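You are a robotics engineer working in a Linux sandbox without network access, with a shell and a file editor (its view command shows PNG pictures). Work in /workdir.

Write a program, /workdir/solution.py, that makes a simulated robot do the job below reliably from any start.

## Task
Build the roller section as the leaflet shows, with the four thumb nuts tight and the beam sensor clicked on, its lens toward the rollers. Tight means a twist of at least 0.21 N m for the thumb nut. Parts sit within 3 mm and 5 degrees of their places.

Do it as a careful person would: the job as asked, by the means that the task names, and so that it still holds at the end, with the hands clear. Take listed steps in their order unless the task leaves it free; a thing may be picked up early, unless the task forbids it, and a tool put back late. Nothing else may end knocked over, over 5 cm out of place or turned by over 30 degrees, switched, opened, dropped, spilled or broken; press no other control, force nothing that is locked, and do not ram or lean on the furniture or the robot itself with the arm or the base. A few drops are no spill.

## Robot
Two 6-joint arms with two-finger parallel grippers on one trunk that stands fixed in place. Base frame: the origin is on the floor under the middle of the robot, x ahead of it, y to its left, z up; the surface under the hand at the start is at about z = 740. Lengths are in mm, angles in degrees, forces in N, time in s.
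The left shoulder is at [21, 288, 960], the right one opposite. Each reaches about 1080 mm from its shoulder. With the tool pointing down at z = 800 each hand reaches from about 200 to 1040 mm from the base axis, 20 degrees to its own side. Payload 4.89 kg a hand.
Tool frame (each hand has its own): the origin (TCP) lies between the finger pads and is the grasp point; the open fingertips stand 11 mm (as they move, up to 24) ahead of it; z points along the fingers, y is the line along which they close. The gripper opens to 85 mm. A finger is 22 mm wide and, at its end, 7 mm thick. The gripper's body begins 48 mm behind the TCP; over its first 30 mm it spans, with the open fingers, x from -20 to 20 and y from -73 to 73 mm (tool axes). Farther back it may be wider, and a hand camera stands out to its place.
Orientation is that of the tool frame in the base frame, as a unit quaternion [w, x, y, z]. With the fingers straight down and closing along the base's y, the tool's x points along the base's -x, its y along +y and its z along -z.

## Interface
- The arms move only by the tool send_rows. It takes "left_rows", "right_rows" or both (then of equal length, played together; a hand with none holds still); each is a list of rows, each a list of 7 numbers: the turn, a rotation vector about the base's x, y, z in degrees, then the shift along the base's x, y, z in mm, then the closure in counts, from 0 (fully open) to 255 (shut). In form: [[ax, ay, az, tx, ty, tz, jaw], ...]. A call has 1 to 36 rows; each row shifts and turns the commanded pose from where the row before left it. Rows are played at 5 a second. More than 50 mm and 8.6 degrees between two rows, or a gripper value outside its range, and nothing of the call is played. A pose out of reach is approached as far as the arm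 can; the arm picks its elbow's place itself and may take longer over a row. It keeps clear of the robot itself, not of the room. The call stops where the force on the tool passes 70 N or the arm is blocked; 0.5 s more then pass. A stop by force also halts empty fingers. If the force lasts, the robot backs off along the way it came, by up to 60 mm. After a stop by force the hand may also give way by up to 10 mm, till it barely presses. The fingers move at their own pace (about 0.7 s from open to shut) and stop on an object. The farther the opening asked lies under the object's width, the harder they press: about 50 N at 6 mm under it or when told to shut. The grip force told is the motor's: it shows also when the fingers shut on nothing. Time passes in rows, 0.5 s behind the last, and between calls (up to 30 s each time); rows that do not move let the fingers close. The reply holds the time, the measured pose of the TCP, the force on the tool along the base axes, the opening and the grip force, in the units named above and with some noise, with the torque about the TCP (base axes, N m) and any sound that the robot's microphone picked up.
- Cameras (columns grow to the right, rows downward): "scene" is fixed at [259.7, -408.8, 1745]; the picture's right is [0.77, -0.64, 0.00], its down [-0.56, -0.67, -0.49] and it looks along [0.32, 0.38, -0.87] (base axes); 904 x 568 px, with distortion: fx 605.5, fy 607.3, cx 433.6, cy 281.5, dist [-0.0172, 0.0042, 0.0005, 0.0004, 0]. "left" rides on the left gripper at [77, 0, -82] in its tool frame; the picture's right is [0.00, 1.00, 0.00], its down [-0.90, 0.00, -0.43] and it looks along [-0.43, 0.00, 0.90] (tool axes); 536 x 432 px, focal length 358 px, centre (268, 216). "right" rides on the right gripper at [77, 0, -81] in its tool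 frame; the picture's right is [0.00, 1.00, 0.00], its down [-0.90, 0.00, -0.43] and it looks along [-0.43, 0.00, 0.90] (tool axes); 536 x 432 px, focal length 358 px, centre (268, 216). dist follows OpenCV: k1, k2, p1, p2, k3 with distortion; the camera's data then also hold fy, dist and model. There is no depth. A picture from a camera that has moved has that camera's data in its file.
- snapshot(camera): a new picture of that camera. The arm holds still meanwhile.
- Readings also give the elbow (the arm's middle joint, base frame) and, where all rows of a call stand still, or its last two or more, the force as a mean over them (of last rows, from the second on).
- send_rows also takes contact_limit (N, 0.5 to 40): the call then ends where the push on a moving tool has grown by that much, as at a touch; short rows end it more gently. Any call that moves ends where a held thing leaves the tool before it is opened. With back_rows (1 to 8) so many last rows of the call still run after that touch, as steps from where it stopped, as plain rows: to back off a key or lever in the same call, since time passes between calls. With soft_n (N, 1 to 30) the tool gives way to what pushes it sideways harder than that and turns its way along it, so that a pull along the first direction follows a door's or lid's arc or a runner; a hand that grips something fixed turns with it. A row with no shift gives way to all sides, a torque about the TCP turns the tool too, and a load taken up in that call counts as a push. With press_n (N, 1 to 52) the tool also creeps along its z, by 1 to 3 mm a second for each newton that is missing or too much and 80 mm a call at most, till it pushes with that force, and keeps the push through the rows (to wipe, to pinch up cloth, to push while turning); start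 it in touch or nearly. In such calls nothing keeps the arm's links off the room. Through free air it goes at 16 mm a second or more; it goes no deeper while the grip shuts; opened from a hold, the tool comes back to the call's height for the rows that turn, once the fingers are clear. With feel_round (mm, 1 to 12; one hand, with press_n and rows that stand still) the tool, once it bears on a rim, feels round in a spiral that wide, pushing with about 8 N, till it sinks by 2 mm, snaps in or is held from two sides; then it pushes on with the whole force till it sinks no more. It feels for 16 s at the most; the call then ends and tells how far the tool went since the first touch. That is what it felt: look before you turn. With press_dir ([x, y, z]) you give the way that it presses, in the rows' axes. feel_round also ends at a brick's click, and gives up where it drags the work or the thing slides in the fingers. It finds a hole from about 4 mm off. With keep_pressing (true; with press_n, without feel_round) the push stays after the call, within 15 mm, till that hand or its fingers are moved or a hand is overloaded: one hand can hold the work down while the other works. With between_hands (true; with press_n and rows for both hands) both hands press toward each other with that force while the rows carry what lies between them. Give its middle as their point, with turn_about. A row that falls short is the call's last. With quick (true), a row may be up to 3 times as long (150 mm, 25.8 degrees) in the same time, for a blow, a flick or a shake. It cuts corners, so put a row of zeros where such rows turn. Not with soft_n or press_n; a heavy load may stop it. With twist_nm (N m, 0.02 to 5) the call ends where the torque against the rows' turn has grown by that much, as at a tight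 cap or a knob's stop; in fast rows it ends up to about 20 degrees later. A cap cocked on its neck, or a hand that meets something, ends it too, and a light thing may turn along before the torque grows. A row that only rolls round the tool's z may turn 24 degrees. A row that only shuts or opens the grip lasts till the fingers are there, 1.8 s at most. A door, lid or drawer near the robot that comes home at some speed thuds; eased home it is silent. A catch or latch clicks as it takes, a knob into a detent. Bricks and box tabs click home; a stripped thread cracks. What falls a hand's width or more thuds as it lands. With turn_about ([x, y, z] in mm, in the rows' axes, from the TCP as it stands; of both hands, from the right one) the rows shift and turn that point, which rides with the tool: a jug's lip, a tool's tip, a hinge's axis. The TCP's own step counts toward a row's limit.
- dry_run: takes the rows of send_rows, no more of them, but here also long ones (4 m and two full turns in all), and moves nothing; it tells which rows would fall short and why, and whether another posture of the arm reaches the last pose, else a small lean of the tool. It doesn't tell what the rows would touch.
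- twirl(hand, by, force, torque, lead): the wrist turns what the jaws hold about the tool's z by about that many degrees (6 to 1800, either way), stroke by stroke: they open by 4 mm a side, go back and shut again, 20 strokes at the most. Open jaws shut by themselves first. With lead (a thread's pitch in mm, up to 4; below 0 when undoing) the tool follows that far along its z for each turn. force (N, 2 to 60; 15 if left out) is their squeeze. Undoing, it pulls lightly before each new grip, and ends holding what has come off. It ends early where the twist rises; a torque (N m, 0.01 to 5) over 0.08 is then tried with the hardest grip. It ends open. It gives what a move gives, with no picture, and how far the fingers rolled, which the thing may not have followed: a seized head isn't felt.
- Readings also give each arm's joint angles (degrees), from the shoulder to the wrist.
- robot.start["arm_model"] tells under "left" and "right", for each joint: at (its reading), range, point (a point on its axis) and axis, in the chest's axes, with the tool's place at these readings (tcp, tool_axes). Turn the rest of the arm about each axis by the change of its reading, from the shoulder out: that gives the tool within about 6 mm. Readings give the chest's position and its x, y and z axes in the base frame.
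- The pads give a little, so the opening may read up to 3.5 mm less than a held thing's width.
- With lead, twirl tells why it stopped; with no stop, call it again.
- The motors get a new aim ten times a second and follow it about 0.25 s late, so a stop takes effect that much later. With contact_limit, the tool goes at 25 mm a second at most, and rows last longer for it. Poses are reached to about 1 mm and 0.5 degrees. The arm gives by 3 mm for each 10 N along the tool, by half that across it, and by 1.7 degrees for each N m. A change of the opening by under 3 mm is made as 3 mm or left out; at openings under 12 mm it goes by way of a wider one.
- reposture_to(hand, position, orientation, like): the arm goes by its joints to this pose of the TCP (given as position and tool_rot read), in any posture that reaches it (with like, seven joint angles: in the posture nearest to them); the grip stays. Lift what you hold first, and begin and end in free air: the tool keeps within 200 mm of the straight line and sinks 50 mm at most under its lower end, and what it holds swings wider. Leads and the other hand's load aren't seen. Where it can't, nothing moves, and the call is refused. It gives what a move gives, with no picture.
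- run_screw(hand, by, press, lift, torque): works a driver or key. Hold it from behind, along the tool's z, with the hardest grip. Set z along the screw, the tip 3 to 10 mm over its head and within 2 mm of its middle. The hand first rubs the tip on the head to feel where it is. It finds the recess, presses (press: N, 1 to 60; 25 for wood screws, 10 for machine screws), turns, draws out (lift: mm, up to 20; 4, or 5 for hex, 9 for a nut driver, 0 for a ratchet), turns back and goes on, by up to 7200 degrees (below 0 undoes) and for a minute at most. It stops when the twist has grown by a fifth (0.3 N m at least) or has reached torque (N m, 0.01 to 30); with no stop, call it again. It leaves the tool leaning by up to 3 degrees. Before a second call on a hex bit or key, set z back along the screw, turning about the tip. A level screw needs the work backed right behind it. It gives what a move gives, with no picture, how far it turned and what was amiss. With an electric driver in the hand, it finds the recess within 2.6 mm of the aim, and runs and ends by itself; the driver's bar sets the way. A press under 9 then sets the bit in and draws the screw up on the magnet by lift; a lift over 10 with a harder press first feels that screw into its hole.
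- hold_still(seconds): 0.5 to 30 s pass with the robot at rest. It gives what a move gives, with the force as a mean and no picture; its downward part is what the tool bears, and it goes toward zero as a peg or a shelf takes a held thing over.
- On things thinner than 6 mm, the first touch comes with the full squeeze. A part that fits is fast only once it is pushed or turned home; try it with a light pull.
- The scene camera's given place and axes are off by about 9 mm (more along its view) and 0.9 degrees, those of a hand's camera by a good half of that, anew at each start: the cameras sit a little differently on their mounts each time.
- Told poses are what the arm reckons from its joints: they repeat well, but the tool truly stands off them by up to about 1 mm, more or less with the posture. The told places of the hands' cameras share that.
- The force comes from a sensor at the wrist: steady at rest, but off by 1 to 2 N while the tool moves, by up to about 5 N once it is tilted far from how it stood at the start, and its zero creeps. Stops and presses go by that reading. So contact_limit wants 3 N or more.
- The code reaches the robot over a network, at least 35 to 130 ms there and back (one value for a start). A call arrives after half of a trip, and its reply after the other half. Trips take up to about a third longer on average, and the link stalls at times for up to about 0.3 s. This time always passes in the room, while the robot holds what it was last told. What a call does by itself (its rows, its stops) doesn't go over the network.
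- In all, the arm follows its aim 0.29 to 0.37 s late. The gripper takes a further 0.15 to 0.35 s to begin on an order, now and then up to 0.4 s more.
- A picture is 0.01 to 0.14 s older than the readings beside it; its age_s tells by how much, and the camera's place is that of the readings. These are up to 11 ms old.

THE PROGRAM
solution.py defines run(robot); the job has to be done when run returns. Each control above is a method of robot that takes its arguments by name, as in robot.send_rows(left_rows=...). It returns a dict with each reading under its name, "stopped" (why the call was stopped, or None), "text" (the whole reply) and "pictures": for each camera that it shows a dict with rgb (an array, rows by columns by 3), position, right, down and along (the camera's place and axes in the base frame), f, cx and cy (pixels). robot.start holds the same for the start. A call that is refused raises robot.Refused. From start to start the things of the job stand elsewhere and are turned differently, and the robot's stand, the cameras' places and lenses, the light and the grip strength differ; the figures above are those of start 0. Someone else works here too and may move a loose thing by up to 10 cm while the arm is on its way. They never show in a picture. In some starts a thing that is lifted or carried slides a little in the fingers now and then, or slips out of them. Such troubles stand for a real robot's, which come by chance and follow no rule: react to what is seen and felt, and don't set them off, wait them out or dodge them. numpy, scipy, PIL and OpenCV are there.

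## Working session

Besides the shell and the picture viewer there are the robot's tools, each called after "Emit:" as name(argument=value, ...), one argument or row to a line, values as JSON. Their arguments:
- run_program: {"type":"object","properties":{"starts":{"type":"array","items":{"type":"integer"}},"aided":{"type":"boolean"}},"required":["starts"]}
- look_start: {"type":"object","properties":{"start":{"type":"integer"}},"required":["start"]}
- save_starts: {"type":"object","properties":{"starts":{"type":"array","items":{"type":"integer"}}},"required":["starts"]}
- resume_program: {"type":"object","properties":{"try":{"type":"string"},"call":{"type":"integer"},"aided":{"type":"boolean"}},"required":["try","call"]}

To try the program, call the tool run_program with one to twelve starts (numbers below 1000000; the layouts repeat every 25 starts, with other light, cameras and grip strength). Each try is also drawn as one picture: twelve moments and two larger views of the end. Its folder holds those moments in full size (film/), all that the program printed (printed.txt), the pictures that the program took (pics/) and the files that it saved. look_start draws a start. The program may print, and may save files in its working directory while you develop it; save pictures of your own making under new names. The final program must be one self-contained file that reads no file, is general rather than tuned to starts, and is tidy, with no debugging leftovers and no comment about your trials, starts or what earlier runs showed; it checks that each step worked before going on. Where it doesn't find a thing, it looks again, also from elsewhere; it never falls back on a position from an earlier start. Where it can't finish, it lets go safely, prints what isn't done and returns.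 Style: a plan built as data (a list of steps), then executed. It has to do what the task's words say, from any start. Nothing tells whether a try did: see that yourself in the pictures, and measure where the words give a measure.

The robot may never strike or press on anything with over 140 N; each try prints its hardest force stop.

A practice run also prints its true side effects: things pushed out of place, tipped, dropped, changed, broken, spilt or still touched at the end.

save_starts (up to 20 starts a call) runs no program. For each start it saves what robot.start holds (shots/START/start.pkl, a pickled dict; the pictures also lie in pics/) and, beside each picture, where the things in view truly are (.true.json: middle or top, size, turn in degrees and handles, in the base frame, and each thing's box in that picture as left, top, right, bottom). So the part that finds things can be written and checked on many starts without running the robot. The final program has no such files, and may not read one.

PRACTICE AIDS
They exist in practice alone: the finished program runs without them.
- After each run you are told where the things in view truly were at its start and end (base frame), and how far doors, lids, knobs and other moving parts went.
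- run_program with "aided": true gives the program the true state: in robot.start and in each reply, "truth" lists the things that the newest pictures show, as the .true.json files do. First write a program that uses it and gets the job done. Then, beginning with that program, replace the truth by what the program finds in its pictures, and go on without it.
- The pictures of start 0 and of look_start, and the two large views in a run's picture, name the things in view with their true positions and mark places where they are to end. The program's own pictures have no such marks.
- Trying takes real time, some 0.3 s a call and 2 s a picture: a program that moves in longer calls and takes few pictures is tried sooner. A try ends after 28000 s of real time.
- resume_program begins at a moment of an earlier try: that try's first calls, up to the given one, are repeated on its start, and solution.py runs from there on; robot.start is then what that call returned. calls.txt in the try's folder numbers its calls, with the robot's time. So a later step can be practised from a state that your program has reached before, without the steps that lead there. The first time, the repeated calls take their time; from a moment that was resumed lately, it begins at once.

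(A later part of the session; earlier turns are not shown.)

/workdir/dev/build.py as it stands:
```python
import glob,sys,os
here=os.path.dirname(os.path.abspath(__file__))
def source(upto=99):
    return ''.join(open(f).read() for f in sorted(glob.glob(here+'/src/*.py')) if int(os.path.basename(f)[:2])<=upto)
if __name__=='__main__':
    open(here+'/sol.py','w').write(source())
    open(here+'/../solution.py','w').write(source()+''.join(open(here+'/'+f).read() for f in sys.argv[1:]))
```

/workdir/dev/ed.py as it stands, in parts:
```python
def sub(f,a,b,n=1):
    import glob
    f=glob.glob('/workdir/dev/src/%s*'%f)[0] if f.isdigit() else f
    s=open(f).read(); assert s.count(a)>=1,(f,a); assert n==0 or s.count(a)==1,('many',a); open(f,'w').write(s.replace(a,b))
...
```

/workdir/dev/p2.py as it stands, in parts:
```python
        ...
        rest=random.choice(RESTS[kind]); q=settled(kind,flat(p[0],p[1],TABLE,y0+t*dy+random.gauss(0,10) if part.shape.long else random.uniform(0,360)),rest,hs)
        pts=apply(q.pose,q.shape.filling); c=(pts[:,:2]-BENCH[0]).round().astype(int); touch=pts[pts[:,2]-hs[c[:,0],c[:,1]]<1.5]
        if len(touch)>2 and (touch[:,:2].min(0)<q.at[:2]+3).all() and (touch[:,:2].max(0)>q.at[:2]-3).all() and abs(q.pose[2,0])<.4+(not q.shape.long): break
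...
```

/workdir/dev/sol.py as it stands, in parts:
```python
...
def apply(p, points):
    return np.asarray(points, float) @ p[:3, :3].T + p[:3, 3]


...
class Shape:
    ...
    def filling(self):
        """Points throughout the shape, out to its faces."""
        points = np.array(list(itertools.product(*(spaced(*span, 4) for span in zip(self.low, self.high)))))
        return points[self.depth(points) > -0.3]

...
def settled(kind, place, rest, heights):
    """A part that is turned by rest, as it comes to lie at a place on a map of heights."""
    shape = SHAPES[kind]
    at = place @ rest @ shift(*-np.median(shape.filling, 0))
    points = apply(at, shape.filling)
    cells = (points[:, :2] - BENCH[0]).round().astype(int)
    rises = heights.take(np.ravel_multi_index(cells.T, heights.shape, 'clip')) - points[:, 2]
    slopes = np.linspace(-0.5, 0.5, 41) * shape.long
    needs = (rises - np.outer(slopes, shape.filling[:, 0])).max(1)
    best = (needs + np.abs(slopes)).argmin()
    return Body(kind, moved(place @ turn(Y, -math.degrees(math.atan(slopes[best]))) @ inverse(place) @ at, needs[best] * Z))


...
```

```bash
cd /workdir/dev; cat ed.py pp.sh p1.py lg; python3 - <<'E'
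from ed import *
sub('35','''    points = apply(at, shape.filling)
    cells''','''    own = np.vstack([shape.filling, shape.corners])
    points = apply(at, own)
    cells''')
sub('35',"np.outer(slopes, shape.filling[:, 0])","np.outer(slopes, own[:, 0])")
E
python3 build.py dbg.py; python3 p2.py 'thumb nut' 10 1
```

```text
def sub(f,a,b,n=1):
    import glob
    f=glob.glob('/workdir/dev/src/%s*'%f)[0] if f.isdigit() else f
    s=open(f).read(); assert s.count(a)>=1,(f,a); assert n==0 or s.count(a)==1,('many',a); open(f,'w').write(s.replace(a,b))
def between(f,a,b,new):
    """replace from the start of a up to (not including) b"""
    import glob
    f=glob.glob('/workdir/dev/src/%s*'%f)[0] if f.isdigit() else f
    s=open(f).read(); i=s.index(a); j=s.index(b,i+1) if b else len(s); open(f,'w').write(s[:i]+new+s[j:])
export OMP_NUM_THREADS=1 OPENBLAS_NUM_THREADS=1; python3 p1.py "${1:-range(10)}" > /tmp/o1 & python3 p1.py "${2:-range(10,20)}" > /tmp/o2; wait; cat /tmp/o1 /tmp/o2
from ds import *
exec(source(59))
np.set_printoptions(precision=1, suppress=True, linewidth=170)
M=pickle.load(open('mounts.pkl','rb'))
R=pickle.load(open('found.pkl','rb'))
class Rb: pass
TOPS=pickle.load(open('tops.pkl','rb'))
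def world(s):
    rb=Rb(); rb.start=pickle.load(open(f'../shots/{s}/start.pkl','rb')); link=Link(rb)
    B=[Body('frame',M[s,'left','f'])]+[Body(r[1],r[4]) for r in R if r[0]==s]
    for t in truth(s):
        if t['name']=='lane roller' and min(np.linalg.norm(b.at-t['centre']) for b in B)>10: B.append(Body('lane roller',flat(*t['centre'],t['yaw'])))
    return [Hand(link,'left'),Hand(link,'right')],B
SEATS=[('lane roller',flat(x,0,36,90)) for i,x in enumerate(SLOTS) if i!=5]+[('brake roller',flat(SLOTS[5],0,36,90))]
SEATS+=[(k,flat(0,y,z,0)) for k,z in(('keeper bar',50),('guide rail',68)) for y in(SIDE_Y,-SIDE_Y)]
SEATS+=[('thumb nut',flat(x,y,90,0)) for x in(-126,126) for y in(SIDE_Y,-SIDE_Y)]+[('end stop',flat(174,0,43.5,90)),('beam sensor',flat(-177,84.5,66,180))]
def gd(g): return '%d/%d'%(-(g.tool@shift(z=20))[0,3],round(math.degrees(math.atan2(g.tool[0,2],-g.tool[2,2]))))
if __name__=='__main__':
  for s in eval(sys.argv[1]):
    H,B=world(s); F=B[0].pose; out=[]; t0=time.time()
    bench=TOPS[s]
    def do(m,tag):
        t=m.part.pose@m.pick.twin@m.grasp.tool
        if (m.cost>9 or tag) and not(tag=='stage ' and 'beam' in m.part.kind and m.pick.cost<4): out.append('%s%s %.0f(%s %s pk%.0f o%d pl%.0f)'%(tag,m.part.kind[:4],m.cost,m.hand.name[0],gd(m.grasp) if 'beam' not in m.part.kind else 'w%d t%d'%(m.grasp.width,math.degrees(math.acos(-t[2,2]))),m.pick.cost,m.pick.opening,m.place.cost)+(str(m.goal[:2,3].round()) if tag else ''))
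        m.part.pose=m.goal
    for n,(kind,seat) in enumerate(SEATS):
        if n==8:
            for j in (16,17):
                k=SEATS[j][0]; goal=F@SEATS[j][1]; part=[b for b in B if b.kind==k]
                later=Planner(H,B+[Body(a,F@b) for a,b in SEATS[8:j]],bench)
                m=later.first_move(part,goal)
                if not m or m.pick.cost>6:
                    m=Planner(H,B,bench).first_move(part,goal,later)
                    if m: do(m,'early ')
                    else: out.append('NOEARLY '+k)
        goal=F@seat
        for it in range(5):
            loose=[b for b in B if b.kind==kind and b.loose]; pl=Planner(H,B,bench)
            m=pl.next_move(loose,goal)
            if not m: out.append('NO %s %s'%(kind[:4],loose[0].at.round())); loose[0].pose=goal; loose[0].loose=False; break
            do(m,'' if m.goal is goal else 'stage ' if m.part.kind==kind else 'clear ')
            if m.goal is goal: m.part.loose=False; break
    print(s,'%.0fs'%(time.time()-t0),'; '.join(out),flush=True)
#!/bin/bash
# lg RUN [from-pattern] : the short log
d=$(ls -d /workdir/runs/$1* | head -1); if [ -n "$2" ]; then awk "/$2/{p=1} p" $d/log.txt; else cat $d/log.txt; fi | grep -v '^  #' | cut -c1-190
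4 thumb [-221.   50.   13.] [0. 1. 0.] stage30/4 seat7/1 1s
7 thumb [63. 42. 61.] [0. 1. 0.] seat12/3 0s
13 thumb [-24. 119.  13.] [0. 1. 0.] stage26/2 seat6/1 1s
15 thumb [ -15. -203.   13.] [0. 1. 0.] stage22/0 seat6/2 1s
12 thumb [ 142. -130.   13.] [0. 1. 0.] stage25/1 seat6/1 1s
16 thumb [-213.   66.   13.] [0. 1. 0.] stage27/1 seat6/2 1s
0 thumb [-461.  -29.   13.] [0. 1. 0.] seat8/2 0s
5 thumb [-373.  -43.   13.] [0. 1. 0.] seat6/1 0s
8 thumb [-20.  11.  61.] [0. 1. 0.] stage22/0 seat6/1 1s
5 thumb [-393.  -13.   13.] [0. 1. 0.] seat7/2 0s
```

```bash
cd /workdir/dev; sed -i 's/pts=apply(q.pose,q.shape.filling)/pts=apply(q.pose,np.vstack([q.shape.filling,q.shape.corners]))/' p2.py; export OMP_NUM_THREADS=1 OPENBLAS_NUM_THREADS=1; python3 p2.py 'thumb nut' 14 1 > /tmp/a & python3 p2.py 'thumb nut' 14 2 > /tmp/b; wait; cat /tmp/a /tmp/b; time bash pp.sh
```

```text
4 thumb [-395. -142.   41.] [0. 1. 0.] seat8/2 0s
12 thumb [ 372. -190.   13.] [0. 1. 0.] stage26/1 seat7/2 1s
0 thumb [-468.  -58.    8.] [ 0.  0. -1.] stage27/1 seat6/2 1s
12 thumb [-108. -152.    8.] [ 0.  0. -1.] stage25/1 seat6/2 1s
15 thumb [-316. -126.   18.] [0. 1. 0.] seat7/3 0s
0 thumb [ 30. -88.  90.] [ 0.  0. -1.] stage29/4 seat6/2 1s
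9 thumb [-335. -252.   13.] [0. 1. 0.] seat6/1 0s
5 thumb [-23.  26.  56.] [ 0.  0. -1.] stage29/3 seat6/1 1s
19 thumb [-103. -123.    8.] [ 0.  0. -1.] stage26/1 seat7/2 1s
6 thumb [ 205. -168.   13.] [0. 1. 0.] stage23/1 seat6/2 1s
8 thumb [222. -24.   8.] [ 0.  0. -1.] stage47/5 stage25/1 seat6/1 3s
17 thumb [274. -74.  13.] [0. 1. 0.] seat8/2 0s
18 thumb [224. -92.  41.] [0. 1. 0.] stage22/0 seat6/2 1s
0 thumb [-240. -136.    8.] [ 0.  0. -1.] stage25/1 seat6/2 1s
1 thumb [ 362. -179.   13.] [0. 1. 0.] seat8/1 0s
6 thumb [ 51. 114.  13.] [0. 1. 0.] NONE 3s
16 thumb [304. -19.  18.] [0. 1. 0.] seat8/3 0s
0 thumb [217. -91.  41.] [0. 1. 0.] stage21/0 seat6/1 1s
16 thumb [  59. -165.    8.] [ 0.  0. -1.] stage26/1 seat6/2 1s
10 thumb [ 396. -240.   13.] [0. 1. 0.] seat8/1 0s
17 thumb [-55. -87.  90.] [ 0.  0. -1.] stage27/2 seat6/1 1s
12 thumb [ 221. -134.   13.] [0. 1. 0.] stage20/0 seat6/1 1s
15 thumb [234.  45.  41.] [0. 1. 0.] stage21/0 seat6/1 1s
17 thumb [327. -62.  13.] [0. 1. 0.] seat7/2 0s
5 thumb [-355. -126.   13.] [0. 1. 0.] seat8/2 0s
19 thumb [ 127. -133.    8.] [ 0.  0. -1.] stage26/1 seat6/1 1s
1 thumb [-293. -100.    8.] [ 0.  0. -1.] stage27/1 seat7/2 1s
1 thumb [ 274. -206.    8.] [ 0.  0. -1.] stage27/1 seat7/2 1s
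0 24s 
1 23s 
2 24s 
3 14s 
4 22s 
5 87s lane 34(l -100/-52 pk1 o24 pl6); clear guid 20(r 80/12 pk4 o36 pl0)[ 695. -530.]
6 14s stage beam 25(l w25 t37 pk5 o47 pl1)[575. 205.]
7 31s lane 16(l 40/12 pk6 o49 pl4); early end  26(l 45/32 pk7 o42 pl1)[685. -55.]; keep 14(l 45/-44 pk3 o32 pl4); clear guid 15(l 53/0 pk0 o32 pl0)[815. 595.]
8 37s lane 16(r 60/0 pk10 o35 pl4)
9 12s 
10 32s lane 14(r 30/0 pk8 o40 pl2)
11 35s lane 10(r 50/0 pk4 o44 pl3); early end  24(r 12/0 pk8 o45 pl0)[ 825. -560.]; early beam 37(l w25 t37 pk16 o38 pl1)[750. 455.]
12 13s stage beam 25(l w25 t37 pk5 o47 pl1)[525. 205.]
13 12s 
14 67s clear guid 20(r 80/12 pk4 o36 pl0)[ 745. -460.]
15 40s lane 15(l 40/12 pk7 o42 pl3); NOEARLY beam sensor; end  9(r 48/12 pk4 o37 pl1)
16 49s brak 10(r 0/40 pk2 o41 pl5); early end  30(r 37/24 pk9 o45 pl0)[ 705. -460.]; stage beam 37(l w40 t24 pk4 o56 pl0)[670. 205.]
17 40s lane 32(r -100/-52 pk1 o24 pl5)
18 42s stage lane 44(r 89/0 pk6 o18 pl0)[ 870. -500.]; stage beam 38(l w25 t19 pk5 o47 pl0)[630. 205.]
19 19s keep 11(l 74/12 pk6 o23 pl2); stage beam 26(l w25 t46 pk7 o41 pl1)[640. 205.]
real	5m49.565s
user	10m31.554s
sys	0m0.959s
```

```bash
cd /workdir/dev; python3 build.py dbg.py; python3 lint.py | grep -v unused
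```

```text
attr? part sum 519
long lines 23 of 2172
```

Emit:
run_program(
  starts=[5,18],
  aided=true,
)

```text
start 5: the program ran to its end; ended at 1450 s after 665 calls; force stops 0; side effects: none; picture: runs/030_start5/film.png
truly, at the start (base frame, mm): roller frame middle [788.0, 68.0, 787.0], turned -88.0 degrees; lane roller middle [859.0, 407.0, 764.0], turned -96.0 degrees; lane roller middle [915.0, 401.0, 764.0], turned -96.0 degrees; lane roller middle [1040.0, 462.0, 755.0], turned 8.0 degrees; lane roller middle [581.0, 390.0, 752.0], turned 92.0 degrees; lane roller middle [764.0, -281.0, 764.0], turned -93.0 degrees; brake roller middle [630.0, -367.0, 752.0], turned -99.0 degrees; lane roller middle [876.0, -287.0, 764.0], turned -93.0 degrees; lane roller middle [575.0, -88.0, 752.0], turned -92.0 degrees; keeper bar middle [631.0, 238.0, 744.0], turned -91.0 degrees; guide rail middle [556.0, 289.0, 754.0], turned -90.0 degrees; keeper bar middle [627.0, -102.0, 744.0], turned -86.0 degrees; guide rail middle [555.0, -74.0, 754.0], turned -92.0 degrees; end stop middle [937.0, -222.0, 768.0], turned 4.0 degrees; thumb nut middle [619.0, 542.0, 748.0], turned 141.0 degrees; thumb nut middle [741.0, 554.0, 748.0], turned 78.0 degrees
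truly, at the end (base frame, mm): roller frame middle [788.0, 68.0, 787.0], turned -88.0 degrees; lane roller middle [784.0, 173.0, 776.0], turned -178.0 degrees; lane roller middle [783.0, 215.0, 776.0], turned -178.0 degrees; lane roller middle [789.0, 47.0, 776.0], turned 2.0 degrees; lane roller middle [786.0, 131.0, 776.0], turned -178.0 degrees; lane roller middle [787.0, 89.0, 776.0], turned -178.0 degrees; keeper bar middle [873.0, 71.0, 790.0], turned -88.0 degrees; guide rail middle [872.0, 71.0, 808.0], turned 92.0 degrees; keeper bar middle [703.0, 66.0, 790.0], turned -88.0 degrees; guide rail middle [704.0, 65.0, 808.0], turned 92.0 degrees; end stop middle [793.0, -106.0, 784.0], turned -88.0 degrees; thumb nut middle [700.0, 191.0, 830.0], turned 90.0 degrees; thumb nut middle [869.0, 197.0, 830.0], turned 43.0 degrees; thumb nut middle [876.0, -55.0, 830.0], turned 1.0 degrees; beam sensor middle [867.0, 247.0, 806.0], turned -88.0 degrees
lane roller in slot 7: the fingers do not get round the lane roller
The roller section is built.

start 18: the program ran to its end; ended at 1825 s after 864 calls; force stops 0; side effects: none; picture: runs/030_start18/film.png
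truly, at the start (base frame, mm): roller frame middle [830.0, -27.0, 787.0], turned -90.0 degrees; lane roller middle [689.0, 179.0, 752.0], turned -86.0 degrees; lane roller middle [853.0, 295.0, 764.0], turned -90.0 degrees; lane roller middle [909.0, 295.0, 764.0], turned -90.0 degrees; lane roller middle [692.0, 441.0, 752.0], turned -14.0 degrees; lane roller middle [776.0, -332.0, 764.0], turned -89.0 degrees; brake roller middle [832.0, -331.0, 764.0], turned -89.0 degrees; lane roller middle [960.0, -89.0, 752.0], turned -86.0 degrees; lane roller middle [691.0, -384.0, 756.0], turned 69.0 degrees; keeper bar middle [571.0, 128.0, 744.0], turned 93.0 degrees; guide rail middle [640.0, 217.0, 754.0], turned -91.0 degrees; keeper bar middle [672.0, -222.0, 744.0], turned -89.0 degrees; guide rail middle [620.0, -205.0, 754.0], turned -90.0 degrees; end stop middle [1006.0, -367.0, 768.0], turned -169.0 degrees; thumb nut middle [586.0, 347.0, 748.0], turned -33.0 degrees; thumb nut middle [817.0, 425.0, 748.0], turned -175.0 degrees
truly, at the end (base frame, mm): roller frame middle [830.0, -27.0, 787.0], turned -90.0 degrees; lane roller middle [829.0, 120.0, 776.0], turned 0.0 degrees; lane roller middle [830.0, 78.0, 776.0], turned -180.0 degrees; lane roller middle [830.0, 36.0, 776.0], turned -180.0 degrees; lane roller middle [830.0, -132.0, 776.0], turned 0.0 degrees; lane roller middle [830.0, -6.0, 776.0], turned 0.0 degrees; brake roller middle [831.0, -90.0, 776.0], turned 0.0 degrees; lane roller middle [831.0, -174.0, 776.0], turned -180.0 degrees; lane roller middle [831.0, -48.0, 776.0], turned -180.0 degrees; keeper bar middle [746.0, -28.0, 790.0], turned 90.0 degrees; guide rail middle [746.0, -27.0, 808.0], turned -90.0 degrees; keeper bar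 middle [914.0, -27.0, 790.0], turned -90.0 degrees; guide rail middle [915.0, -26.0, 808.0], turned -90.0 degrees; end stop middle [831.0, -201.0, 784.0], turned -90.0 degrees; thumb nut middle [745.0, 99.0, 830.0], turned -40.0 degrees; thumb nut middle [914.0, 99.0, 830.0], turned 86.0 degrees
lane roller in slot 8: the right hand was stopped on its way: stopped in row 5 (right hand): the held thing left the tool; the commanded pose is now the measured one
beam sensor within reach: the fingers do not get round the beam sensor
beam sensor: the fingers do not get round the beam sensor
beam sensor: the beam sensor does not go into its place
The roller section is built.
```

```bash
cd /workdir/dev; ./lg 030_start5 | grep -E '^(MOVE|DRAG|RELAY|!|FOUND|END| anyw| SET)' | cut -c1-170; echo; ./lg 030_start18 | grep -E '^(MOVE|DRAG|RELAY|!|FOUND|END| anyw| SET)' | cut -c1-170
```

```text
FOUND #36 short [] frame [788.38  67.77 740.  ] -88.12 low []
MOVE #36 t69 lane roller [915. 400. 764.] -> [784. 215. 776.] seat left 20/0 roll0 cost2 pk0.3 o41 pl0.0 o36
MOVE #52 t114 lane roller [859. 406. 764.] -> [785. 172. 776.] seat left 20/0 roll0 cost5 pk0.3 o41 pl2.9 o32
MOVE #68 t146 lane roller [ 764. -281.  764.] -> [786. 130. 776.] seat right 20/0 roll-0 cost6 pk0.4 o41 pl3.8 o32
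MOVE #84 t178 lane roller [ 876. -287.  764.] -> [787.  88. 776.] seat right 20/0 roll0 cost6 pk0.4 o41 pl3.7 o32
MOVE #100 t209 lane roller [1041.  463.  754.] -> [789.  47. 776.] seat left 9/24 roll0 cost8 pk0.2 o41 pl4.4 o29
MOVE #116 t250 lane roller [581. 390. 752.] -> [791. -38. 776.] seat left -100/-52 roll0 cost34 pk1.3 o24 pl5.5 o19
! carry the fingers do not get round the lane roller
 anywhere lane roller 10 | [581. 390. 752.] [0. 0. 1.] 0.58 9s
 anywhere lane roller 14 | [581. 390. 753.] [-0. -0.  1.] 0.58 10s
FOUND #154 short [] frame [788.26  67.54 739.97] -88.15 low []
MOVE #154 t356 lane roller [581. 390. 753.] -> [710. 410. 752.] STAGE up [-0. -0.  1.] [0. 0. 1.] left 89/0 roll0 cost35 pk0.4 o24 pl0.3 o19
MOVE #167 t416 lane roller [710. 410. 752.] -> [792. -37. 776.] seat left 20/0 roll0 cost14 pk0.3 o40 pl0.7 o36
MOVE #182 t445 guide rail [555. -74. 754.] -> [ 695. -530.  754.] STAGE up [-0. -0.  1.] [0. 0. 1.] right 80/12 roll11 cost20 pk4.3 o36 pl0.2 o27
MOVE #197 t505 lane roller [576. -88. 752.] -> [793. -80. 776.] seat right 30/0 roll0 cost5 pk0.3 o41 pl2.9 o32
MOVE #212 t532 brake roller [ 630. -367.  753.] -> [790.   5. 776.] seat right 20/0 roll0 cost7 pk0.4 o41 pl4.3 o29
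MOVE #228 t560 keeper bar [631. 237. 744.] -> [873.  70. 790.] seat left 67/12 roll-0 cost6 pk0.5 o32 pl1.6 o27
MOVE #250 t614 keeper bar [ 627. -102.  745.] -> [704.  65. 790.] seat right 67/12 roll0 cost6 pk0.4 o32 pl1.9 o27
MOVE #272 t659 guide rail [556. 289. 754.] -> [873.  71. 808.] seat left 53/0 roll0 cost4 pk0.4 o32 pl0.3 o27
MOVE #292 t705 guide rail [ 695. -530.  754.] -> [704.  65. 808.] seat right 53/0 roll-0 cost4 pk0.1 o32 pl0.7 o27
MOVE #314 t750 thumb nut [742. 554. 748.] -> [869. 196. 830.] seat left 0/0 roll0 cost1 pk0.1 o42 pl0.0 o37
MOVE #383 t884 thumb nut [ 517. -213.  748.] -> [877. -56. 830.] seat right 0/0 roll-0 cost2 pk0.1 o42 pl1.0 o37
MOVE #449 t1014 thumb nut [620. 542. 748.] -> [700. 191. 830.] seat left 0/0 roll0 cost1 pk0.0 o42 pl0.0 o37
MOVE #515 t1146 thumb nut [ 573. -453.  748.] -> [709. -61. 830.] seat right 0/0 roll-0 cost2 pk0.1 o42 pl0.2 o37
MOVE #588 t1283 end stop [ 937. -222.  768.] -> [ 794. -106.  784.] seat right 12/0 roll-0 cost2 pk0.9 o34 pl0.4 o29
MOVE #608 t1324 beam sensor [952. 241. 751.] -> [580. 205. 750.] STAGE up [-1.  0.  0.] [-1.  0.  0.] left 1/78 roll-0 cost29 pk0.1 o42 pl0.1 o37
MOVE #625 t1368 beam sensor [580. 205. 750.] -> [620. 285. 760.] STAGE up [-1. -0. -0.] [0. 0. 1.] left 1/45 roll0 cost16 pk0.9 o42 pl1.0 o37
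MOVE #642 t1408 beam sensor [620. 285. 760.] -> [867. 247. 806.] seat left 0/0 roll-0 cost1 pk0.2 o42 pl0.3 o37
END real 2185 cpu 182 Thu Dec 31 08:30:47 2026 MB 259

FOUND #36 short [] frame [830.42 -26.25 740.  ] -89.61 low []
MOVE #36 t66 lane roller [690. 179. 753.] -> [829. 121. 776.] seat left 20/0 roll0 cost2 pk0.8 o36 pl0.1 o36
MOVE #52 t118 lane roller [854. 295. 764.] -> [830.  78. 776.] seat left 30/0 roll0 cost4 pk0.4 o41 pl1.9 o29
MOVE #67 t143 lane roller [910. 295. 764.] -> [830.  36. 776.] seat left 20/0 roll-0 cost4 pk0.4 o41 pl2.1 o29
MOVE #82 t168 lane roller [ 776. -332.  764.] -> [830.  -6. 776.] seat right 20/0 roll-0 cost4 pk0.3 o41 pl2.3 o29
MOVE #98 t200 lane roller [ 691. -383.  757.] -> [830. -47. 776.] seat right 30/0 roll-0 cost5 pk0.4 o41 pl2.1 o29
MOVE #114 t229 lane roller [692. 442. 753.] -> [ 830. -131.  776.] seat left 19/12 roll-0 cost5 pk0.2 o41 pl1.2 o36
MOVE #130 t260 lane roller [961. -88. 752.] -> [ 870. -500.  752.] STAGE up [ 0. -0.  1.] [0. 0. 1.] right 89/0 roll-9 cost42 pk4.2 o22 pl0.1 o19
! carry the right hand was stopped on its way: stopped in row 5 (right hand): the held thing left the tool; the commanded pose is now the measured one
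 anywhere lane roller 10 | [964. -95. 754.] [ 0. -0.  1.] 0.57 | [1110. -262.  754.] [ 0.1 -0.   1. ] 0.25 9s
 anywhere lane roller 12 | [965. -94. 753.] [-0.  0.  1.] 0.64 | [ 823. -129.  803.] [-0.1 -0.   1. ] 0.27 10s
FOUND #166 short [] frame [830.17 -26.42 740.  ] -89.67 low []
MOVE #166 t344 lane roller [965. -94. 754.] -> [ 831. -173.  776.] seat right 30/0 roll-9 cost28 pk22.1 o32 pl1.8 o29
MOVE #182 t385 brake roller [ 832. -330.  765.] -> [830. -89. 776.] seat right 10/0 roll0 cost4 pk0.3 o41 pl1.9 o29
MOVE #197 t410 beam sensor [1002.  134.  751.] -> [635. 465. 750.] STAGE up [-1.  0.  0.] [-1.  0.  0.] left 1/90 roll-0 cost33 pk0.9 o56 pl0.4 o51
! carry the fingers do not get round the beam sensor
 anywhere beam sensor 10 | [1023.   81.  751.] [-1. -0. -0.] 0.80 | [777. -91. 801.] [0.1 1.  0. ] 0.42 4s
 anywhere beam sensor 10 | [1023.   81.  751.] [-1. -0. -0.] 0.80 | [777. -91. 801.] [0.1 1.  0. ] 0.42 4s
FOUND #228 short [] frame [830.12 -26.15 740.08] -89.65 low []
MOVE #228 t481 keeper bar [ 672. -222.  744.] -> [915. -26. 790.] seat right 67/12 roll-0 cost6 pk0.5 o32 pl2.2 o27
MOVE #250 t538 keeper bar [572. 128. 744.] -> [745. -26. 790.] seat left 67/12 roll-0 cost6 pk0.4 o32 pl1.8 o27
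MOVE #273 t583 guide rail [ 620. -205.  754.] -> [915. -26. 808.] seat right 52/12 roll-0 cost5 pk0.4 o32 pl1.4 o27
MOVE #296 t628 guide rail [641. 217. 754.] -> [746. -27. 808.] seat left 53/0 roll0 cost3 pk0.4 o32 pl0.6 o27
MOVE #317 t669 thumb nut [818. 425. 748.] -> [914. 100. 831.] seat left 0/10 roll0 cost3 pk0.3 o42 pl0.5 o37
MOVE #426 t919 thumb nut [ 604. -432.  748.] -> [ 916. -152.  830.] seat right 0/0 roll0 cost2 pk0.1 o42 pl0.9 o37
MOVE #494 t1050 thumb nut [587. 347. 748.] -> [745.  99. 830.] seat left 0/0 roll0 cost1 pk0.1 o42 pl0.1 o37
MOVE #562 t1176 thumb nut [ 725. -552.  748.] -> [ 747. -153.  830.] seat right 0/0 roll0 cost1 pk0.0 o42 pl0.0 o37
MOVE #633 t1310 end stop [1006. -366.  768.] -> [ 831. -200.  783.] seat right 12/0 roll8 cost5 pk3.2 o37 pl0.4 o29
MOVE #651 t1347 beam sensor [1023.   81.  751.] -> [635. 205. 750.] STAGE up [-1.  0.  0.] [-1.  0.  0.] left 5/90 roll9 cost41 pk5.6 o59 pl0.6 o51
! carry the fingers do not get round the beam sensor
 anywhere beam sensor 10 | [1022.   80.  752.] [-1. -0. -0.] 0.77 4s
 anywhere beam sensor 10 | [1022.   80.  752.] [-1. -0. -0.] 0.77 3s
FOUND #682 short [] frame [830.44 -26.27 739.96] -89.69 low []
MOVE #684 t1420 beam sensor [1022.   80.  752.] -> [635. 205. 750.] STAGE up [-1.  0.  0.] [-1.  0.  0.] left 1/90 roll2 cost41 pk10.0 o57 pl0.6 o51
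 SET DOWN
! set_down the beam sensor does not go into its place
! carry the beam sensor does not go into its place
 anywhere beam sensor 10 | [625. 205. 751.] [-1. -0.  0.] 0.80 3s
 anywhere beam sensor 14 | [624. 205. 752.] [-1.  0. -0.] 0.78 4s
FOUND #821 short [] frame [830.36 -26.35 739.9 ] -89.69 low []
MOVE #826 t1748 beam sensor [624. 205. 752.] -> [625. 305. 760.] STAGE up [-1. -0. -0.] [0. 0. 1.] left 1/45 roll-0 cost16 pk1.2 o42 pl0.9 o37
MOVE #843 t1788 beam sensor [625. 305. 760.] -> [914. 151. 806.] seat left 0/-12 roll0 cost2 pk0.1 o42 pl0.4 o37
END real 2805 cpu 165 Thu Dec 31 08:30:47 2026 MB 269
```

```bash
cd /workdir/dev; f=../runs/030_start18/log.txt; awk '/MOVE #130/{p=1} /anywhere lane/{p=0} p' $f | cut -c1-260; awk '/MOVE #197/{p=1} /anywhere beam/{p=0} p' $f | cut -c1-230 | head -24
```

```text
MOVE #130 t260 lane roller [961. -88. 752.] -> [ 870. -500.  752.] STAGE up [ 0. -0.  1.] [0. 0. 1.] right 89/0 roll-9 cost42 pk4.2 o22 pl0.1 o19
  #131 l 21 [   0.    12.4    0.  -356.7  611.1  264.7]  -> [449.8, 480.8, 1099.4] t 282.1 F [-0.2, -0.6, -0.6] T [0.08, -0.04, -0.01] w 35.5
  #132 r 20 [  -5.5   -5.7   94.1  512.9  301.3 -260.2]  -> [964.3, -178.5, 839.1] t 286.8 F [0.2, -0.4, 0.2] T [0.05, 0.04, 0.0] w 21.6
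  #133 snap 34 right
 sight lane  [ 0.94  1.32  0.73 -0.    0.04  0.01] 0.62
  #134 r 2 [ -0.2   0.1  -0.   -1.9   1.9 -38.5]  -> [962.3, -176.6, 800.2] t 287.9 F [0.2, -0.2, 0.2] T [0.02, 0.05, 0.04] w 21.6
 settle 0.12 in 0
  #135 r 8 [  0.    0.    0.    0.    0.  -25.6] {'contact_limit': 6} -> [962.5, -176.8, 775.1] t 290.1 F [-0.1, 0.0, -0.2] T [0.02, 0.0, 0.02] w 21.6
 lower 0.5 [-0.4   0.01]
  #136 r 1 [0. 0. 0. 0. 0. 0.]  -> [962.5, -176.8, 775.2] t 291.4 F [0.0, 0.0, 0.0] T [0.04, -0.03, 0.01] w 7.7
  #137 r 3 [ 0.  0.  0.  0.  0. 25.]  -> [962.5, -176.6, 800.0] t 292.6 F [0.3, -0.1, -0.5] T [0.06, 0.08, 0.0] w 7.7
  #138 r 20 [   5.6    5.7  -94.2 -181.7 -323.4    5. ]  -> [935.6, -223.8, 843.1] t 294.1 F [0.2, 0.1, 0.2] T [-0.01, 0.05, 0.0] w 0.0 stopped in row 5 (right hand): the held thing left the tool; the commanded pose is now the measured one
! carry the right hand was stopped on its way: stopped in row 5 (right hand): the held thing left the tool; the commanded pose is now the measured one
  #139 r 1 [0. 0. 0. 0. 0. 0.]  -> [935.8, -223.7, 843.1] t 295.4 F [0.1, -0.3, 0.3] T [0.06, 0.04, 0.02] w 8.0
  #140 r 3 [ 0.  0.  0.  0.  0. 45.]  -> [935.6, -223.7, 888.3] t 296.6 F [0.3, -0.2, -0.4] T [0.01, 0.04, 0.01] w 8.0
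  #141 r 17 [   5.4    4.5  -80.2 -485.6 -256.3  211.7]  -> [450.1, -479.6, 1099.0] t 300.7 F [0.0, -0.3, -0.5] T [0.05, 0.04, 0.0] w 8.0
  #142 l 3 [0.  0.1 0.3 0.1 0.1 0.2]  -> [449.9, 480.0, 1099.8] t 302.5 F [-0.4, -0.7, 0.5] T [0.09, -0.06, -0.01] w 85.2
  #143 snap 35 left
  #144 l 10 [ -0.    0.1  -0.2 290.1   0.   -9.8]  -> [740.3, 480.5, 1090.4] t 305.2 F [-0.3, -0.8, 0.0] T [0.1, -0.07, 0.0] w 85.2
  #145 snap 36 left
  #146 l 8 [  -0.   -10.1    0.2  139.7 -150.5  -50.4]  -> [880.1, 329.6, 1040.2] t 307.5 F [-0.4, 0.3, 0.7] T [-0.06, -0.06, -0.02] w 85.2
  #147 snap 37 left
  #148 l 9 [  -0.1    9.9    0.2 -160.1 -199.6   29.8]  -> [719.5, 130.3, 1069.9] t 310.0 F [-0.2, -0.6, 0.2] T [0.08, -0.04, -0.01] w 85.2
  #149 snap 38 left
  #150 l 9 [   0.2    0.2   -0.5 -249.5   -0.3   30.1]  -> [470.5, 130.5, 1100.0] t 312.5 F [-0.5, -0.1, 0.5] T [0.02, -0.08, 0.0] w 85.2
  #151 snap 39 left
  #152 l 11 [  0.1  -0.1   0.1 -20.5 349.5   0. ]  -> [450.1, 479.9, 1100.3] t 315.4 F [-0.6, -0.4, 0.3] T [0.05, -0.1, -0.01] w 85.2
  #153 r 3 [ 0.1 -0.1 -0.1  0.  -0.4  0.8]  -> [449.5, -480.5, 1100.4] t 317.4 F [-0.2, -0.5, -0.1] T [0.08, 0.0, 0.02] w 84.8
  #154 snap 40 right
  #155 r 10 [  0.1  -0.1  -0.1 290.5   0.5 -10.4]  -> [740.5, -479.5, 1089.7] t 320.1 F [0.1, -0.4, -0.3] T [0.07, 0.04, 0.0] w 84.8
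  #156 snap 41 right
  #157 r 8 [ -0.2  -9.8  -0.1 139.5 149.5 -49.7]  -> [879.2, -330.2, 1040.0] t 322.5 F [0.2, -0.6, 0.4] T [0.08, 0.06, 0.04] w 84.8
  #158 snap 42 right
  #159 r 9 [  -0.    10.     0.5 -159.2  200.2   30. ]  -> [720.1, -130.1, 1070.6] t 325.0 F [-0.2, -0.4, 0.1] T [0.06, -0.02, -0.01] w 84.8
  #160 snap 43 right
  #161 r 9 [   0.1   -0.1   -0.3 -250.1    0.1   29.4]  -> [470.2, -130.1, 1099.4] t 327.5 F [-0.1, -0.9, -0.2] T [0.15, -0.01, -0.02] w 84.8
  #162 snap 44 right
MOVE #197 t410 beam sensor [1002.  134.  751.] -> [635. 465. 750.] STAGE up [-1.  0.  0.] [-1.  0.  0.] left 1/90 roll-0 cost33 pk0.9 o56 pl0.4 o51
  #198 r 19 [   0.3    0.6   -0.6 -370.6 -391.1  261.4]  -> [450.4, -480.1, 1099.3] t 430.2 F [0.3, -0.4, -0.7] T [0.08, 0.03, 0.0] w 28.4
  #199 l 22 [  -9.9  -21.   -49.5  546.2 -338.5 -264. ]  -> [995.2, 141.1, 835.0] t 435.3 F [-0.2, -0.3, 1.9] T [0.09, 0.02, 0.03] w 56.4
  #200 snap 53 left
 sight beam  [-0.05 -0.51  0.44 -0.46 -0.   -0.  ] 0.89
  #201 l 2 [  0.1   0.2   0.3  -0.1  -0.1 -38. ]  -> [995.0, 141.2, 797.4] t 436.4 F [0.2, 0.2, 1.4] T [-0.01, 0.06, -0.02] w 56.4
 settle 0.29 in 0
  #202 l 8 [  0.    0.    0.    0.    0.  -26.4] {'contact_limit': 6} -> [994.9, 141.3, 770.5] t 438.6 F [-0.3, -0.5, 1.7] T [0.11, 0.0, 0.04] w 56.4
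 lower -0.5 [0.3  0.05]
  #203 l 1 [0. 0. 0. 0. 0. 0.]  -> [994.9, 141.3, 770.6] t 440.2 F [-0.3, -0.3, 1.7] T [0.08, -0.01, 0.04] w 0.0
  #204 l 1 [0. 0. 0. 0. 0. 0.]  -> [994.9, 141.3, 770.6] t 441.7 F [-0.4, -0.7, 1.7] T [0.13, -0.02, 0.06] w 56.4
! carry the fingers do not get round the beam sensor
  #205 l 1 [0. 0. 0. 0. 0. 0.]  -> [994.9, 141.3, 770.6] t 442.9 F [-0.4, -0.4, 1.9] T [0.1, 0.0, 0.04] w 64.4
  #206 l 3 [ 0.  0.  0.  0.  0. 45.]  -> [994.8, 141.3, 815.8] t 444.1 F [0.3, 0.2, 1.9] T [0.02, 0.09, -0.03] w 64.4
  #207 l 21 [   9.8   20.9   49.4 -544.8  338.7  284.2]  -> [449.4, 479.1, 1100.2] t 449.0 F [-0.3, -0.4, 0.3] T [0.06, -0.05, 0.0] w 85.2
  #208 snap 54 left
  #209 l 10 [ -0.1  -0.1   0.  290.6   0.9 -10.2]  -> [740.2, 479.7, 1089.4] t 451.7 F [-0.4, -0.7, 0.1] T [0.09, -0.08, 0.0] w 85.2
  #210 snap 55 left
  #211 l 8 [   0.   -10.1    0.   139.8 -149.7  -49.4]  -> [879.6, 329.9, 1040.1] t 454.0 F [-1.3, 0.4, 1.4] T [-0.07, -0.16, -0.02] w 85.2
  #212 snap 56 left
  #213 l 9 [  -0.    10.1   -0.1 -159.6 -199.9   29.9]  -> [719.6, 130.2, 1070.2] t 456.5 F [-0.5, 0.1, 0.1] T [-0.04, -0.1, 0.01] w 85.2
  #214 snap 57 left
  #215 l 9 [  -0.2    0.1   -0.1 -249.6   -0.2   29.8]  -> [470.2, 130.3, 1100.3] t 459.1 F [-0.4, -0.2, 0.6] T [0.03, -0.07, -0.01] w 85.2
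  #216 snap 58 left
```

```bash
cd /workdir/dev; f=../runs/030_start18/log.txt; awk '/MOVE #651/{p=1} /! carry/{p=0} p' $f | cut -c1-230 | head -24;  awk '/MOVE #684/{p=1} /SET DOWN/{p=0} p' $f | cut -c1-230 | head -42
```

```text
MOVE #651 t1347 beam sensor [1023.   81.  751.] -> [635. 205. 750.] STAGE up [-1.  0.  0.] [-1.  0.  0.] left 5/90 roll9 cost41 pk5.6 o59 pl0.6 o51
  #652 l 34 [-21.1  21.1 175.3  60.4 -19.7 -29.2]  -> [1013.3, 92.7, 838.3] t 1363.6 F [-0.2, 0.0, 1.7] T [0.06, 0.02, 0.04] w 58.8
  #653 snap 96 left
 sight beam  [ 0.01 -0.49  0.34  0.12  0.    0.  ] 0.80
  #654 l 2 [  0.    0.1   0.2  -1.    0.7 -39. ]  -> [1012.1, 94.1, 799.3] t 1364.7 F [-0.2, -0.1, 1.0] T [0.02, 0.0, 0.03] w 58.8
  #655 l 3 [ 0.   0.   0.   0.2 -0.7 -0. ]  -> [1012.1, 92.7, 799.7] t 1366.0 F [0.2, -0.1, 1.7] T [0.07, 0.06, 0.03] w 58.8
 settle 0.72 in 1
  #656 l 8 [  0.    0.    0.    0.    0.  -26.4] {'contact_limit': 6} -> [1011.8, 92.7, 772.8] t 1368.2 F [-0.2, -0.4, 1.9] T [0.11, 0.02, 0.06] w 58.8
 lower -0.5 [0.2  0.01]
  #657 l 1 [0. 0. 0. 0. 0. 0.]  -> [1011.8, 92.7, 772.9] t 1370.2 F [-0.3, -0.4, 2.1] T [0.13, 0.03, 0.06] w 43.2
  #658 l 1 [0. 0. 0. 0. 0. 0.]  -> [1011.8, 92.7, 772.9] t 1371.4 F [-0.3, -0.2, 1.9] T [0.1, 0.03, 0.05] w 58.8
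MOVE #684 t1420 beam sensor [1022.   80.  752.] -> [635. 205. 750.] STAGE up [-1.  0.  0.] [-1.  0.  0.] left 1/90 roll2 cost41 pk10.0 o57 pl0.6 o51
  #685 l 33 [-23.8  22.  160.8  61.4 -22.  -34.9]  -> [1014.5, 90.1, 834.6] t 1436.7 F [0.5, -0.5, 1.5] T [0.11, 0.09, 0.0] w 56.8
  #686 snap 108 left
 sight beam  [ 0.02  0.16 -0.19 -1.03 -0.    0.  ] 0.80
  #687 l 2 [ -0.2   0.1   1.   -0.4   0.  -39.1]  -> [1014.2, 90.5, 795.0] t 1437.8 F [0.4, -0.1, 1.1] T [0.03, 0.05, -0.02] w 56.8
 settle 0.29 in 0
  #688 l 8 [  0.    0.    0.    0.    0.  -25.5] {'contact_limit': 6} -> [1014.0, 90.2, 769.8] t 1440.1 F [-0.4, -0.4, 1.4] T [0.09, -0.03, 0.07] w 56.8
 lower 0.3 [0.3  0.01]
  #689 l 1 [0. 0. 0. 0. 0. 0.]  -> [1014.0, 90.2, 769.8] t 1442.1 F [-0.2, -0.4, 1.6] T [0.1, 0.01, 0.06] w 40.5
  #690 l 3 [ 0.  0.  0.  0.  0. 25.]  -> [1014.1, 90.1, 795.0] t 1443.3 F [0.2, -0.8, 0.7] T [0.1, 0.03, 0.02] w 40.5
  #691 l 34 [  -0.4   -1.4 -175.1 -370.3  106.1    3.4]  -> [644.4, 195.8, 798.5] t 1450.8 F [-0.6, -2.1, -1.3] T [0.33, -0.05, -0.15] w 40.5
  #692 l 4 [0. 0. 0. 0. 0. 0.]  -> [644.4, 195.8, 798.4] t 1452.2 F [-0.6, -2.2, -1.4] T [0.35, -0.03, -0.16] w 40.5
  #693 snap 109 left
 inhand [-0.21 -0.58 -0.03 -0.01  0.    0.  ] 1.68 True
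  #694 l 5 [ 0.  -0.1 -0.3 -1.1  0.9 -0.5]  -> [643.7, 196.8, 798.1] t 1453.9 F [-0.3, -1.6, -1.1] T [0.26, -0.03, -0.09] w 40.5
 settle 0.38 in 0
  #695 l 10 [  0.    0.    0.    0.    0.  -33.2] {'contact_limit': 5} -> [643.0, 197.0, 770.8] t 1456.4 F [-0.1, -1.5, 0.1] T [0.25, -0.02, -0.09] w 40.5 stopped in row 10 (left hand): the force on the tool changed by as much as 
 lower 2.9 [ 1.2 -0. ]
 DRAW BACK
  #696 l 16 [ 0.  0.  0.  0.  0. 10.]  -> [642.7, 196.8, 780.8] t 1460.2 F [-0.4, -1.6, -1.1] T [0.27, -0.03, -0.1] w 40.5
 wiggle 1.3 -10 [-1.1   0.17]
  #697 l 16 [ 0.  0.  0.  0.  0. 10.]  -> [642.9, 196.8, 791.0] t 1464.1 F [-0.4, -1.8, -0.9] T [0.27, -0.05, -0.13] w 40.5
 wiggle 1.3 -10 [-0.9   0.16]
  #698 l 16 [ 0.  0.  0.  0.  0. 10.]  -> [642.6, 197.1, 801.9] t 1467.9 F [-1.4, -1.1, -1.1] T [0.19, -0.14, -0.14] w 40.5
 wiggle 1.3 -10 [-1.1   0.04]
  #699 l 3 [0. 0. 0. 0. 0. 0.]  -> [642.6, 197.1, 801.9] t 1469.1 F [-1.1, -0.8, -1.2] T [0.18, -0.11, -0.11] w 40.5
  #700 l 4 [0. 0. 0. 0. 0. 0.]  -> [642.6, 197.1, 801.9] t 1470.5 F [-1.2, -0.9, -1.3] T [0.2, -0.11, -0.11] w 40.5
  #701 snap 110 left
 inhand [-0.53 -0.66 -0.05 -0.05  0.01  0.  ] 1.69 True
  #702 l 5 [ 0.1 -0.1  0.2  0.7 -0.3 -4.3]  -> [642.9, 197.2, 797.4] t 1472.3 F [0.2, -2.0, -0.7] T [0.29, 0.02, -0.09] w 40.5
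 settle 0.65 in 0
  #703 l 10 [  0.    0.    0.    0.    0.  -32.8] {'contact_limit': 5} -> [643.2, 197.0, 770.6] t 1474.8 F [-0.9, -2.5, -0.1] T [0.38, -0.07, -0.16] w 40.5 stopped in row 10 (left hand): the force on the tool changed by as much as
 lower 3.0 [0.6 0. ]
 DRAW BACK
  #704 l 16 [ 0.  0.  0.  0.  0. 10.]  -> [643.0, 196.9, 780.7] t 1478.6 F [-0.4, -1.5, -1.1] T [0.28, -0.03, -0.11] w 40.5
 wiggle 1.3 -10 [-1.1   0.18]
  #705 l 16 [ 0.  0.  0.  0.  0. 10.]  -> [642.8, 197.2, 791.3] t 1482.4 F [-0.5, -1.9, -1.0] T [0.3, -0.07, -0.14] w 40.5
 wiggle 1.3 -10 [-1.    0.16]
  #706 l 16 [ 0.  0.  0.  0.  0. 10.]  -> [642.7, 197.4, 801.5] t 1486.3 F [-0.6, -2.3, -1.3] T [0.36, -0.04, -0.15] w 40.5
 wiggle 1.3 -10 [-1.3   0.23]
  #707 l 3 [0. 0. 0. 0. 0. 0.]  -> [642.7, 197.3, 801.5] t 1487.5 F [-0.4, -2.4, -1.5] T [0.39, -0.01, -0.15] w 40.5
  #708 l 4 [0. 0. 0. 0. 0. 0.]  -> [642.7, 197.4, 801.5] t 1488.9 F [-0.4, -2.1, -1.5] T [0.36, 0.0, -0.13] w 40.5
```

```bash
cd /workdir/dev; f=../runs/030_start5/log.txt; awk '/MOVE #116/{p=1} /! carry/{p=0} p' $f | cut -c1-230 | head -14;  awk '/MOVE #154/{p=1} /MOVE #167/{p=0} p' $f | cut -c1-200 | head -42; grep -c . $f; cat ../runs/030_start5/calls.txt | head -5; ls ../runs/030_start5/
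```

```text
MOVE #116 t250 lane roller [581. 390. 752.] -> [791. -38. 776.] seat left -100/-52 roll0 cost34 pk1.3 o24 pl5.5 o19
  #117 l 29 [ -50.    46.6   90.3 -194.3  460.     2.3]  -> [577.0, 506.6, 838.6] t 284.1 F [-0.9, 0.9, -2.0] T [-0.35, -0.02, 0.11] w 23.5
  #118 snap 31 left
 sight lane  [ 0.07 -0.51 -0.84 -0.   -0.01 -0.1 ] 0.63
  #119 l 2 [ -0.   -0.2  -0.   -0.2  -0.2 -39.5]  -> [576.8, 505.7, 799.0] t 285.4 F [-0.9, 0.8, -2.2] T [-0.35, -0.02, 0.09] w 23.5
 settle 0.63 in 0
  #120 l 8 [  0.    0.    0.    0.    0.  -25.9] {'contact_limit': 6} -> [576.9, 505.9, 773.3] t 287.8 F [-0.7, 0.5, -2.3] T [-0.36, -0.01, 0.07] w 23.5
 lower 0.2 [-0.1   0.01]
  #121 l 1 [0. 0. 0. 0. 0. 0.]  -> [576.9, 505.9, 773.3] t 289.4 F [-0.7, 0.5, -2.3] T [-0.36, -0.02, 0.09] w 0.0
  #122 l 1 [0. 0. 0. 0. 0. 0.]  -> [576.9, 505.9, 773.3] t 290.9 F [-0.8, 0.6, -2.1] T [-0.33, -0.02, 0.07] w 24.0
MOVE #154 t356 lane roller [581. 390. 753.] -> [710. 410. 752.] STAGE up [-0. -0.  1.] [0. 0. 1.] left 89/0 roll0 cost35 pk0.4 o24 pl0.3 o19
  #155 l 34 [  -0.1   -0.2 -234.8  -35.3  112.7  -77.7]  -> [578.0, 478.3, 837.1] t 393.3 F [-0.4, -0.2, 0.2] T [0.01, -0.06, 0.02] w 24.0
  #156 snap 46 left
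 sight lane  [-0.53 -0.05 -0.98 -0.   -0.08 -0.02] 0.61
  #157 l 2 [  0.2  -0.3  -0.3  -0.4  -0.2 -41.3]  -> [577.3, 477.7, 795.7] t 394.6 F [-0.3, 0.2, -0.2] T [-0.04, -0.03, 0.0] w 24.0
 settle 0.48 in 0
  #158 l 8 [  0.    0.    0.    0.    0.  -25.9] {'contact_limit': 6} -> [577.5, 477.4, 769.7] t 397.0 F [-0.2, 0.2, 0.2] T [-0.04, -0.01, 0.03] w 24.0
 lower -0.1 [0.4 0. ]
  #159 l 1 [0. 0. 0. 0. 0. 0.]  -> [577.5, 477.4, 769.7] t 398.3 F [-0.7, 0.3, 0.1] T [-0.06, -0.04, 0.01] w 7.5
  #160 l 3 [ 0.  0.  0.  0.  0. 25.]  -> [577.4, 477.7, 795.0] t 399.6 F [-0.4, -0.2, -1.4] T [0.14, -0.04, 0.01] w 7.5
  #161 l 30 [  -0.1   -0.2  178.1  132.6 -156.     5.3]  -> [709.7, 321.7, 799.7] t 406.4 F [-0.4, 0.3, -1.3] T [-0.16, -0.04, 0.03] w 7.5
  #162 l 4 [0. 0. 0. 0. 0. 0.]  -> [709.7, 321.7, 799.8] t 407.9 F [-0.3, 0.1, -1.4] T [-0.13, -0.03, 0.03] w 7.5
  #163 snap 47 left
 inhand [-0.7   0.    0.13  0.    0.    0.  ] 0.08 False
  #164 l 5 [ 0.1  0.1 -0.1  0.3  0.   0.5]  -> [709.8, 321.6, 799.9] t 410.9 F [-0.1, 0.4, -0.5] T [-0.17, 0.01, 0.02] w 7.5
 settle 0.55 in 0
  #165 l 10 [  0.    0.    0.    0.    0.  -32.6] {'contact_limit': 5} -> [710.1, 322.0, 769.6] t 413.7 F [-0.1, 0.0, 3.1] T [-0.11, 0.0, 0.02] w 7.5
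 lower -0.7 [ 3.6  -0.06]
  #166 l 1 [0. 0. 0. 0. 0. 0.]  -> [710.2, 322.1, 767.6] t 415.1 F [0.3, 0.2, 0.4] T [-0.05, 0.06, 0.02] w 18.8
  #167 l 3 [ 0.  0.  0.  0.  0. 45.]  -> [709.6, 321.8, 813.1] t 416.4 F [-0.2, 0.3, -0.1] T [-0.05, -0.03, 0.01] w 18.8
934
1 2.7 s send_rows
2 5.5 s send_rows
3 5.6 s snapshot
4 8.3 s send_rows
5 8.5 s snapshot
calls.txt
film
film.png
log.txt
pics
pics.pkl
printed.txt
solution.py
states.pkl
```

```bash
cd /workdir/runs; for d in 01[5-9]* 02* 03*; do [ -f $d/log.txt ] && awk -v d=$d '/^MOVE/{m=$4" "$5} /^  #.*left the tool/{match($0,/row [0-9]+/); print d, m, $3, "rows", substr($0,RSTART,RLENGTH)} /^! .*not between the fingers/{if($2=="carry"||$2=="take")print d,m,"notbetween"}' $d/log.txt; done | sort -u | head -60; ls | wc -l
```

```text
020_start0 keeper bar 3 rows row 3
020_start0 keeper bar notbetween
024_start3 lane roller 21 rows row 17
024_start4 thumb nut 16 rows row 6
025_start10 keeper bar 3 rows row 3
025_start10 keeper bar notbetween
025_start10 thumb nut 16 rows row 7
025_start17 keeper bar 20 rows row 5
025_start17 lane roller 3 rows row 3
025_start17 lane roller notbetween
025_start6 lane roller 21 rows row 4
025_start7 lane roller 22 rows row 6
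025_start7 lane roller 3 rows row 3
025_start7 lane roller notbetween
026_start0 keeper bar 3 rows row 3
026_start1 keeper bar 3 rows row 3
026_start1 keeper bar notbetween
026_start10 keeper bar 19 rows row 5
026_start10 keeper bar 3 rows row 3
026_start10 keeper bar 8 rows row 8
026_start10 keeper bar notbetween
027_start4 keeper bar 15 rows row 10
028_start9  3 rows row 3
029_start12 thumb nut 17 rows row 14
029_start2 end stop 3 rows row 3
029_start2 end stop notbetween
029_start2 keeper bar 3 rows row 3
029_start2 keeper bar notbetween
029_start2 lane roller 20 rows row 5
029_start6 guide rail 15 rows row 8
029_start8 keeper bar 14 rows row 11
029_start9 lane roller 3 rows row 3
029_start9 lane roller notbetween
029_start9 thumb nut 16 rows row 12
030_start18 lane roller 20 rows row 5
90
```

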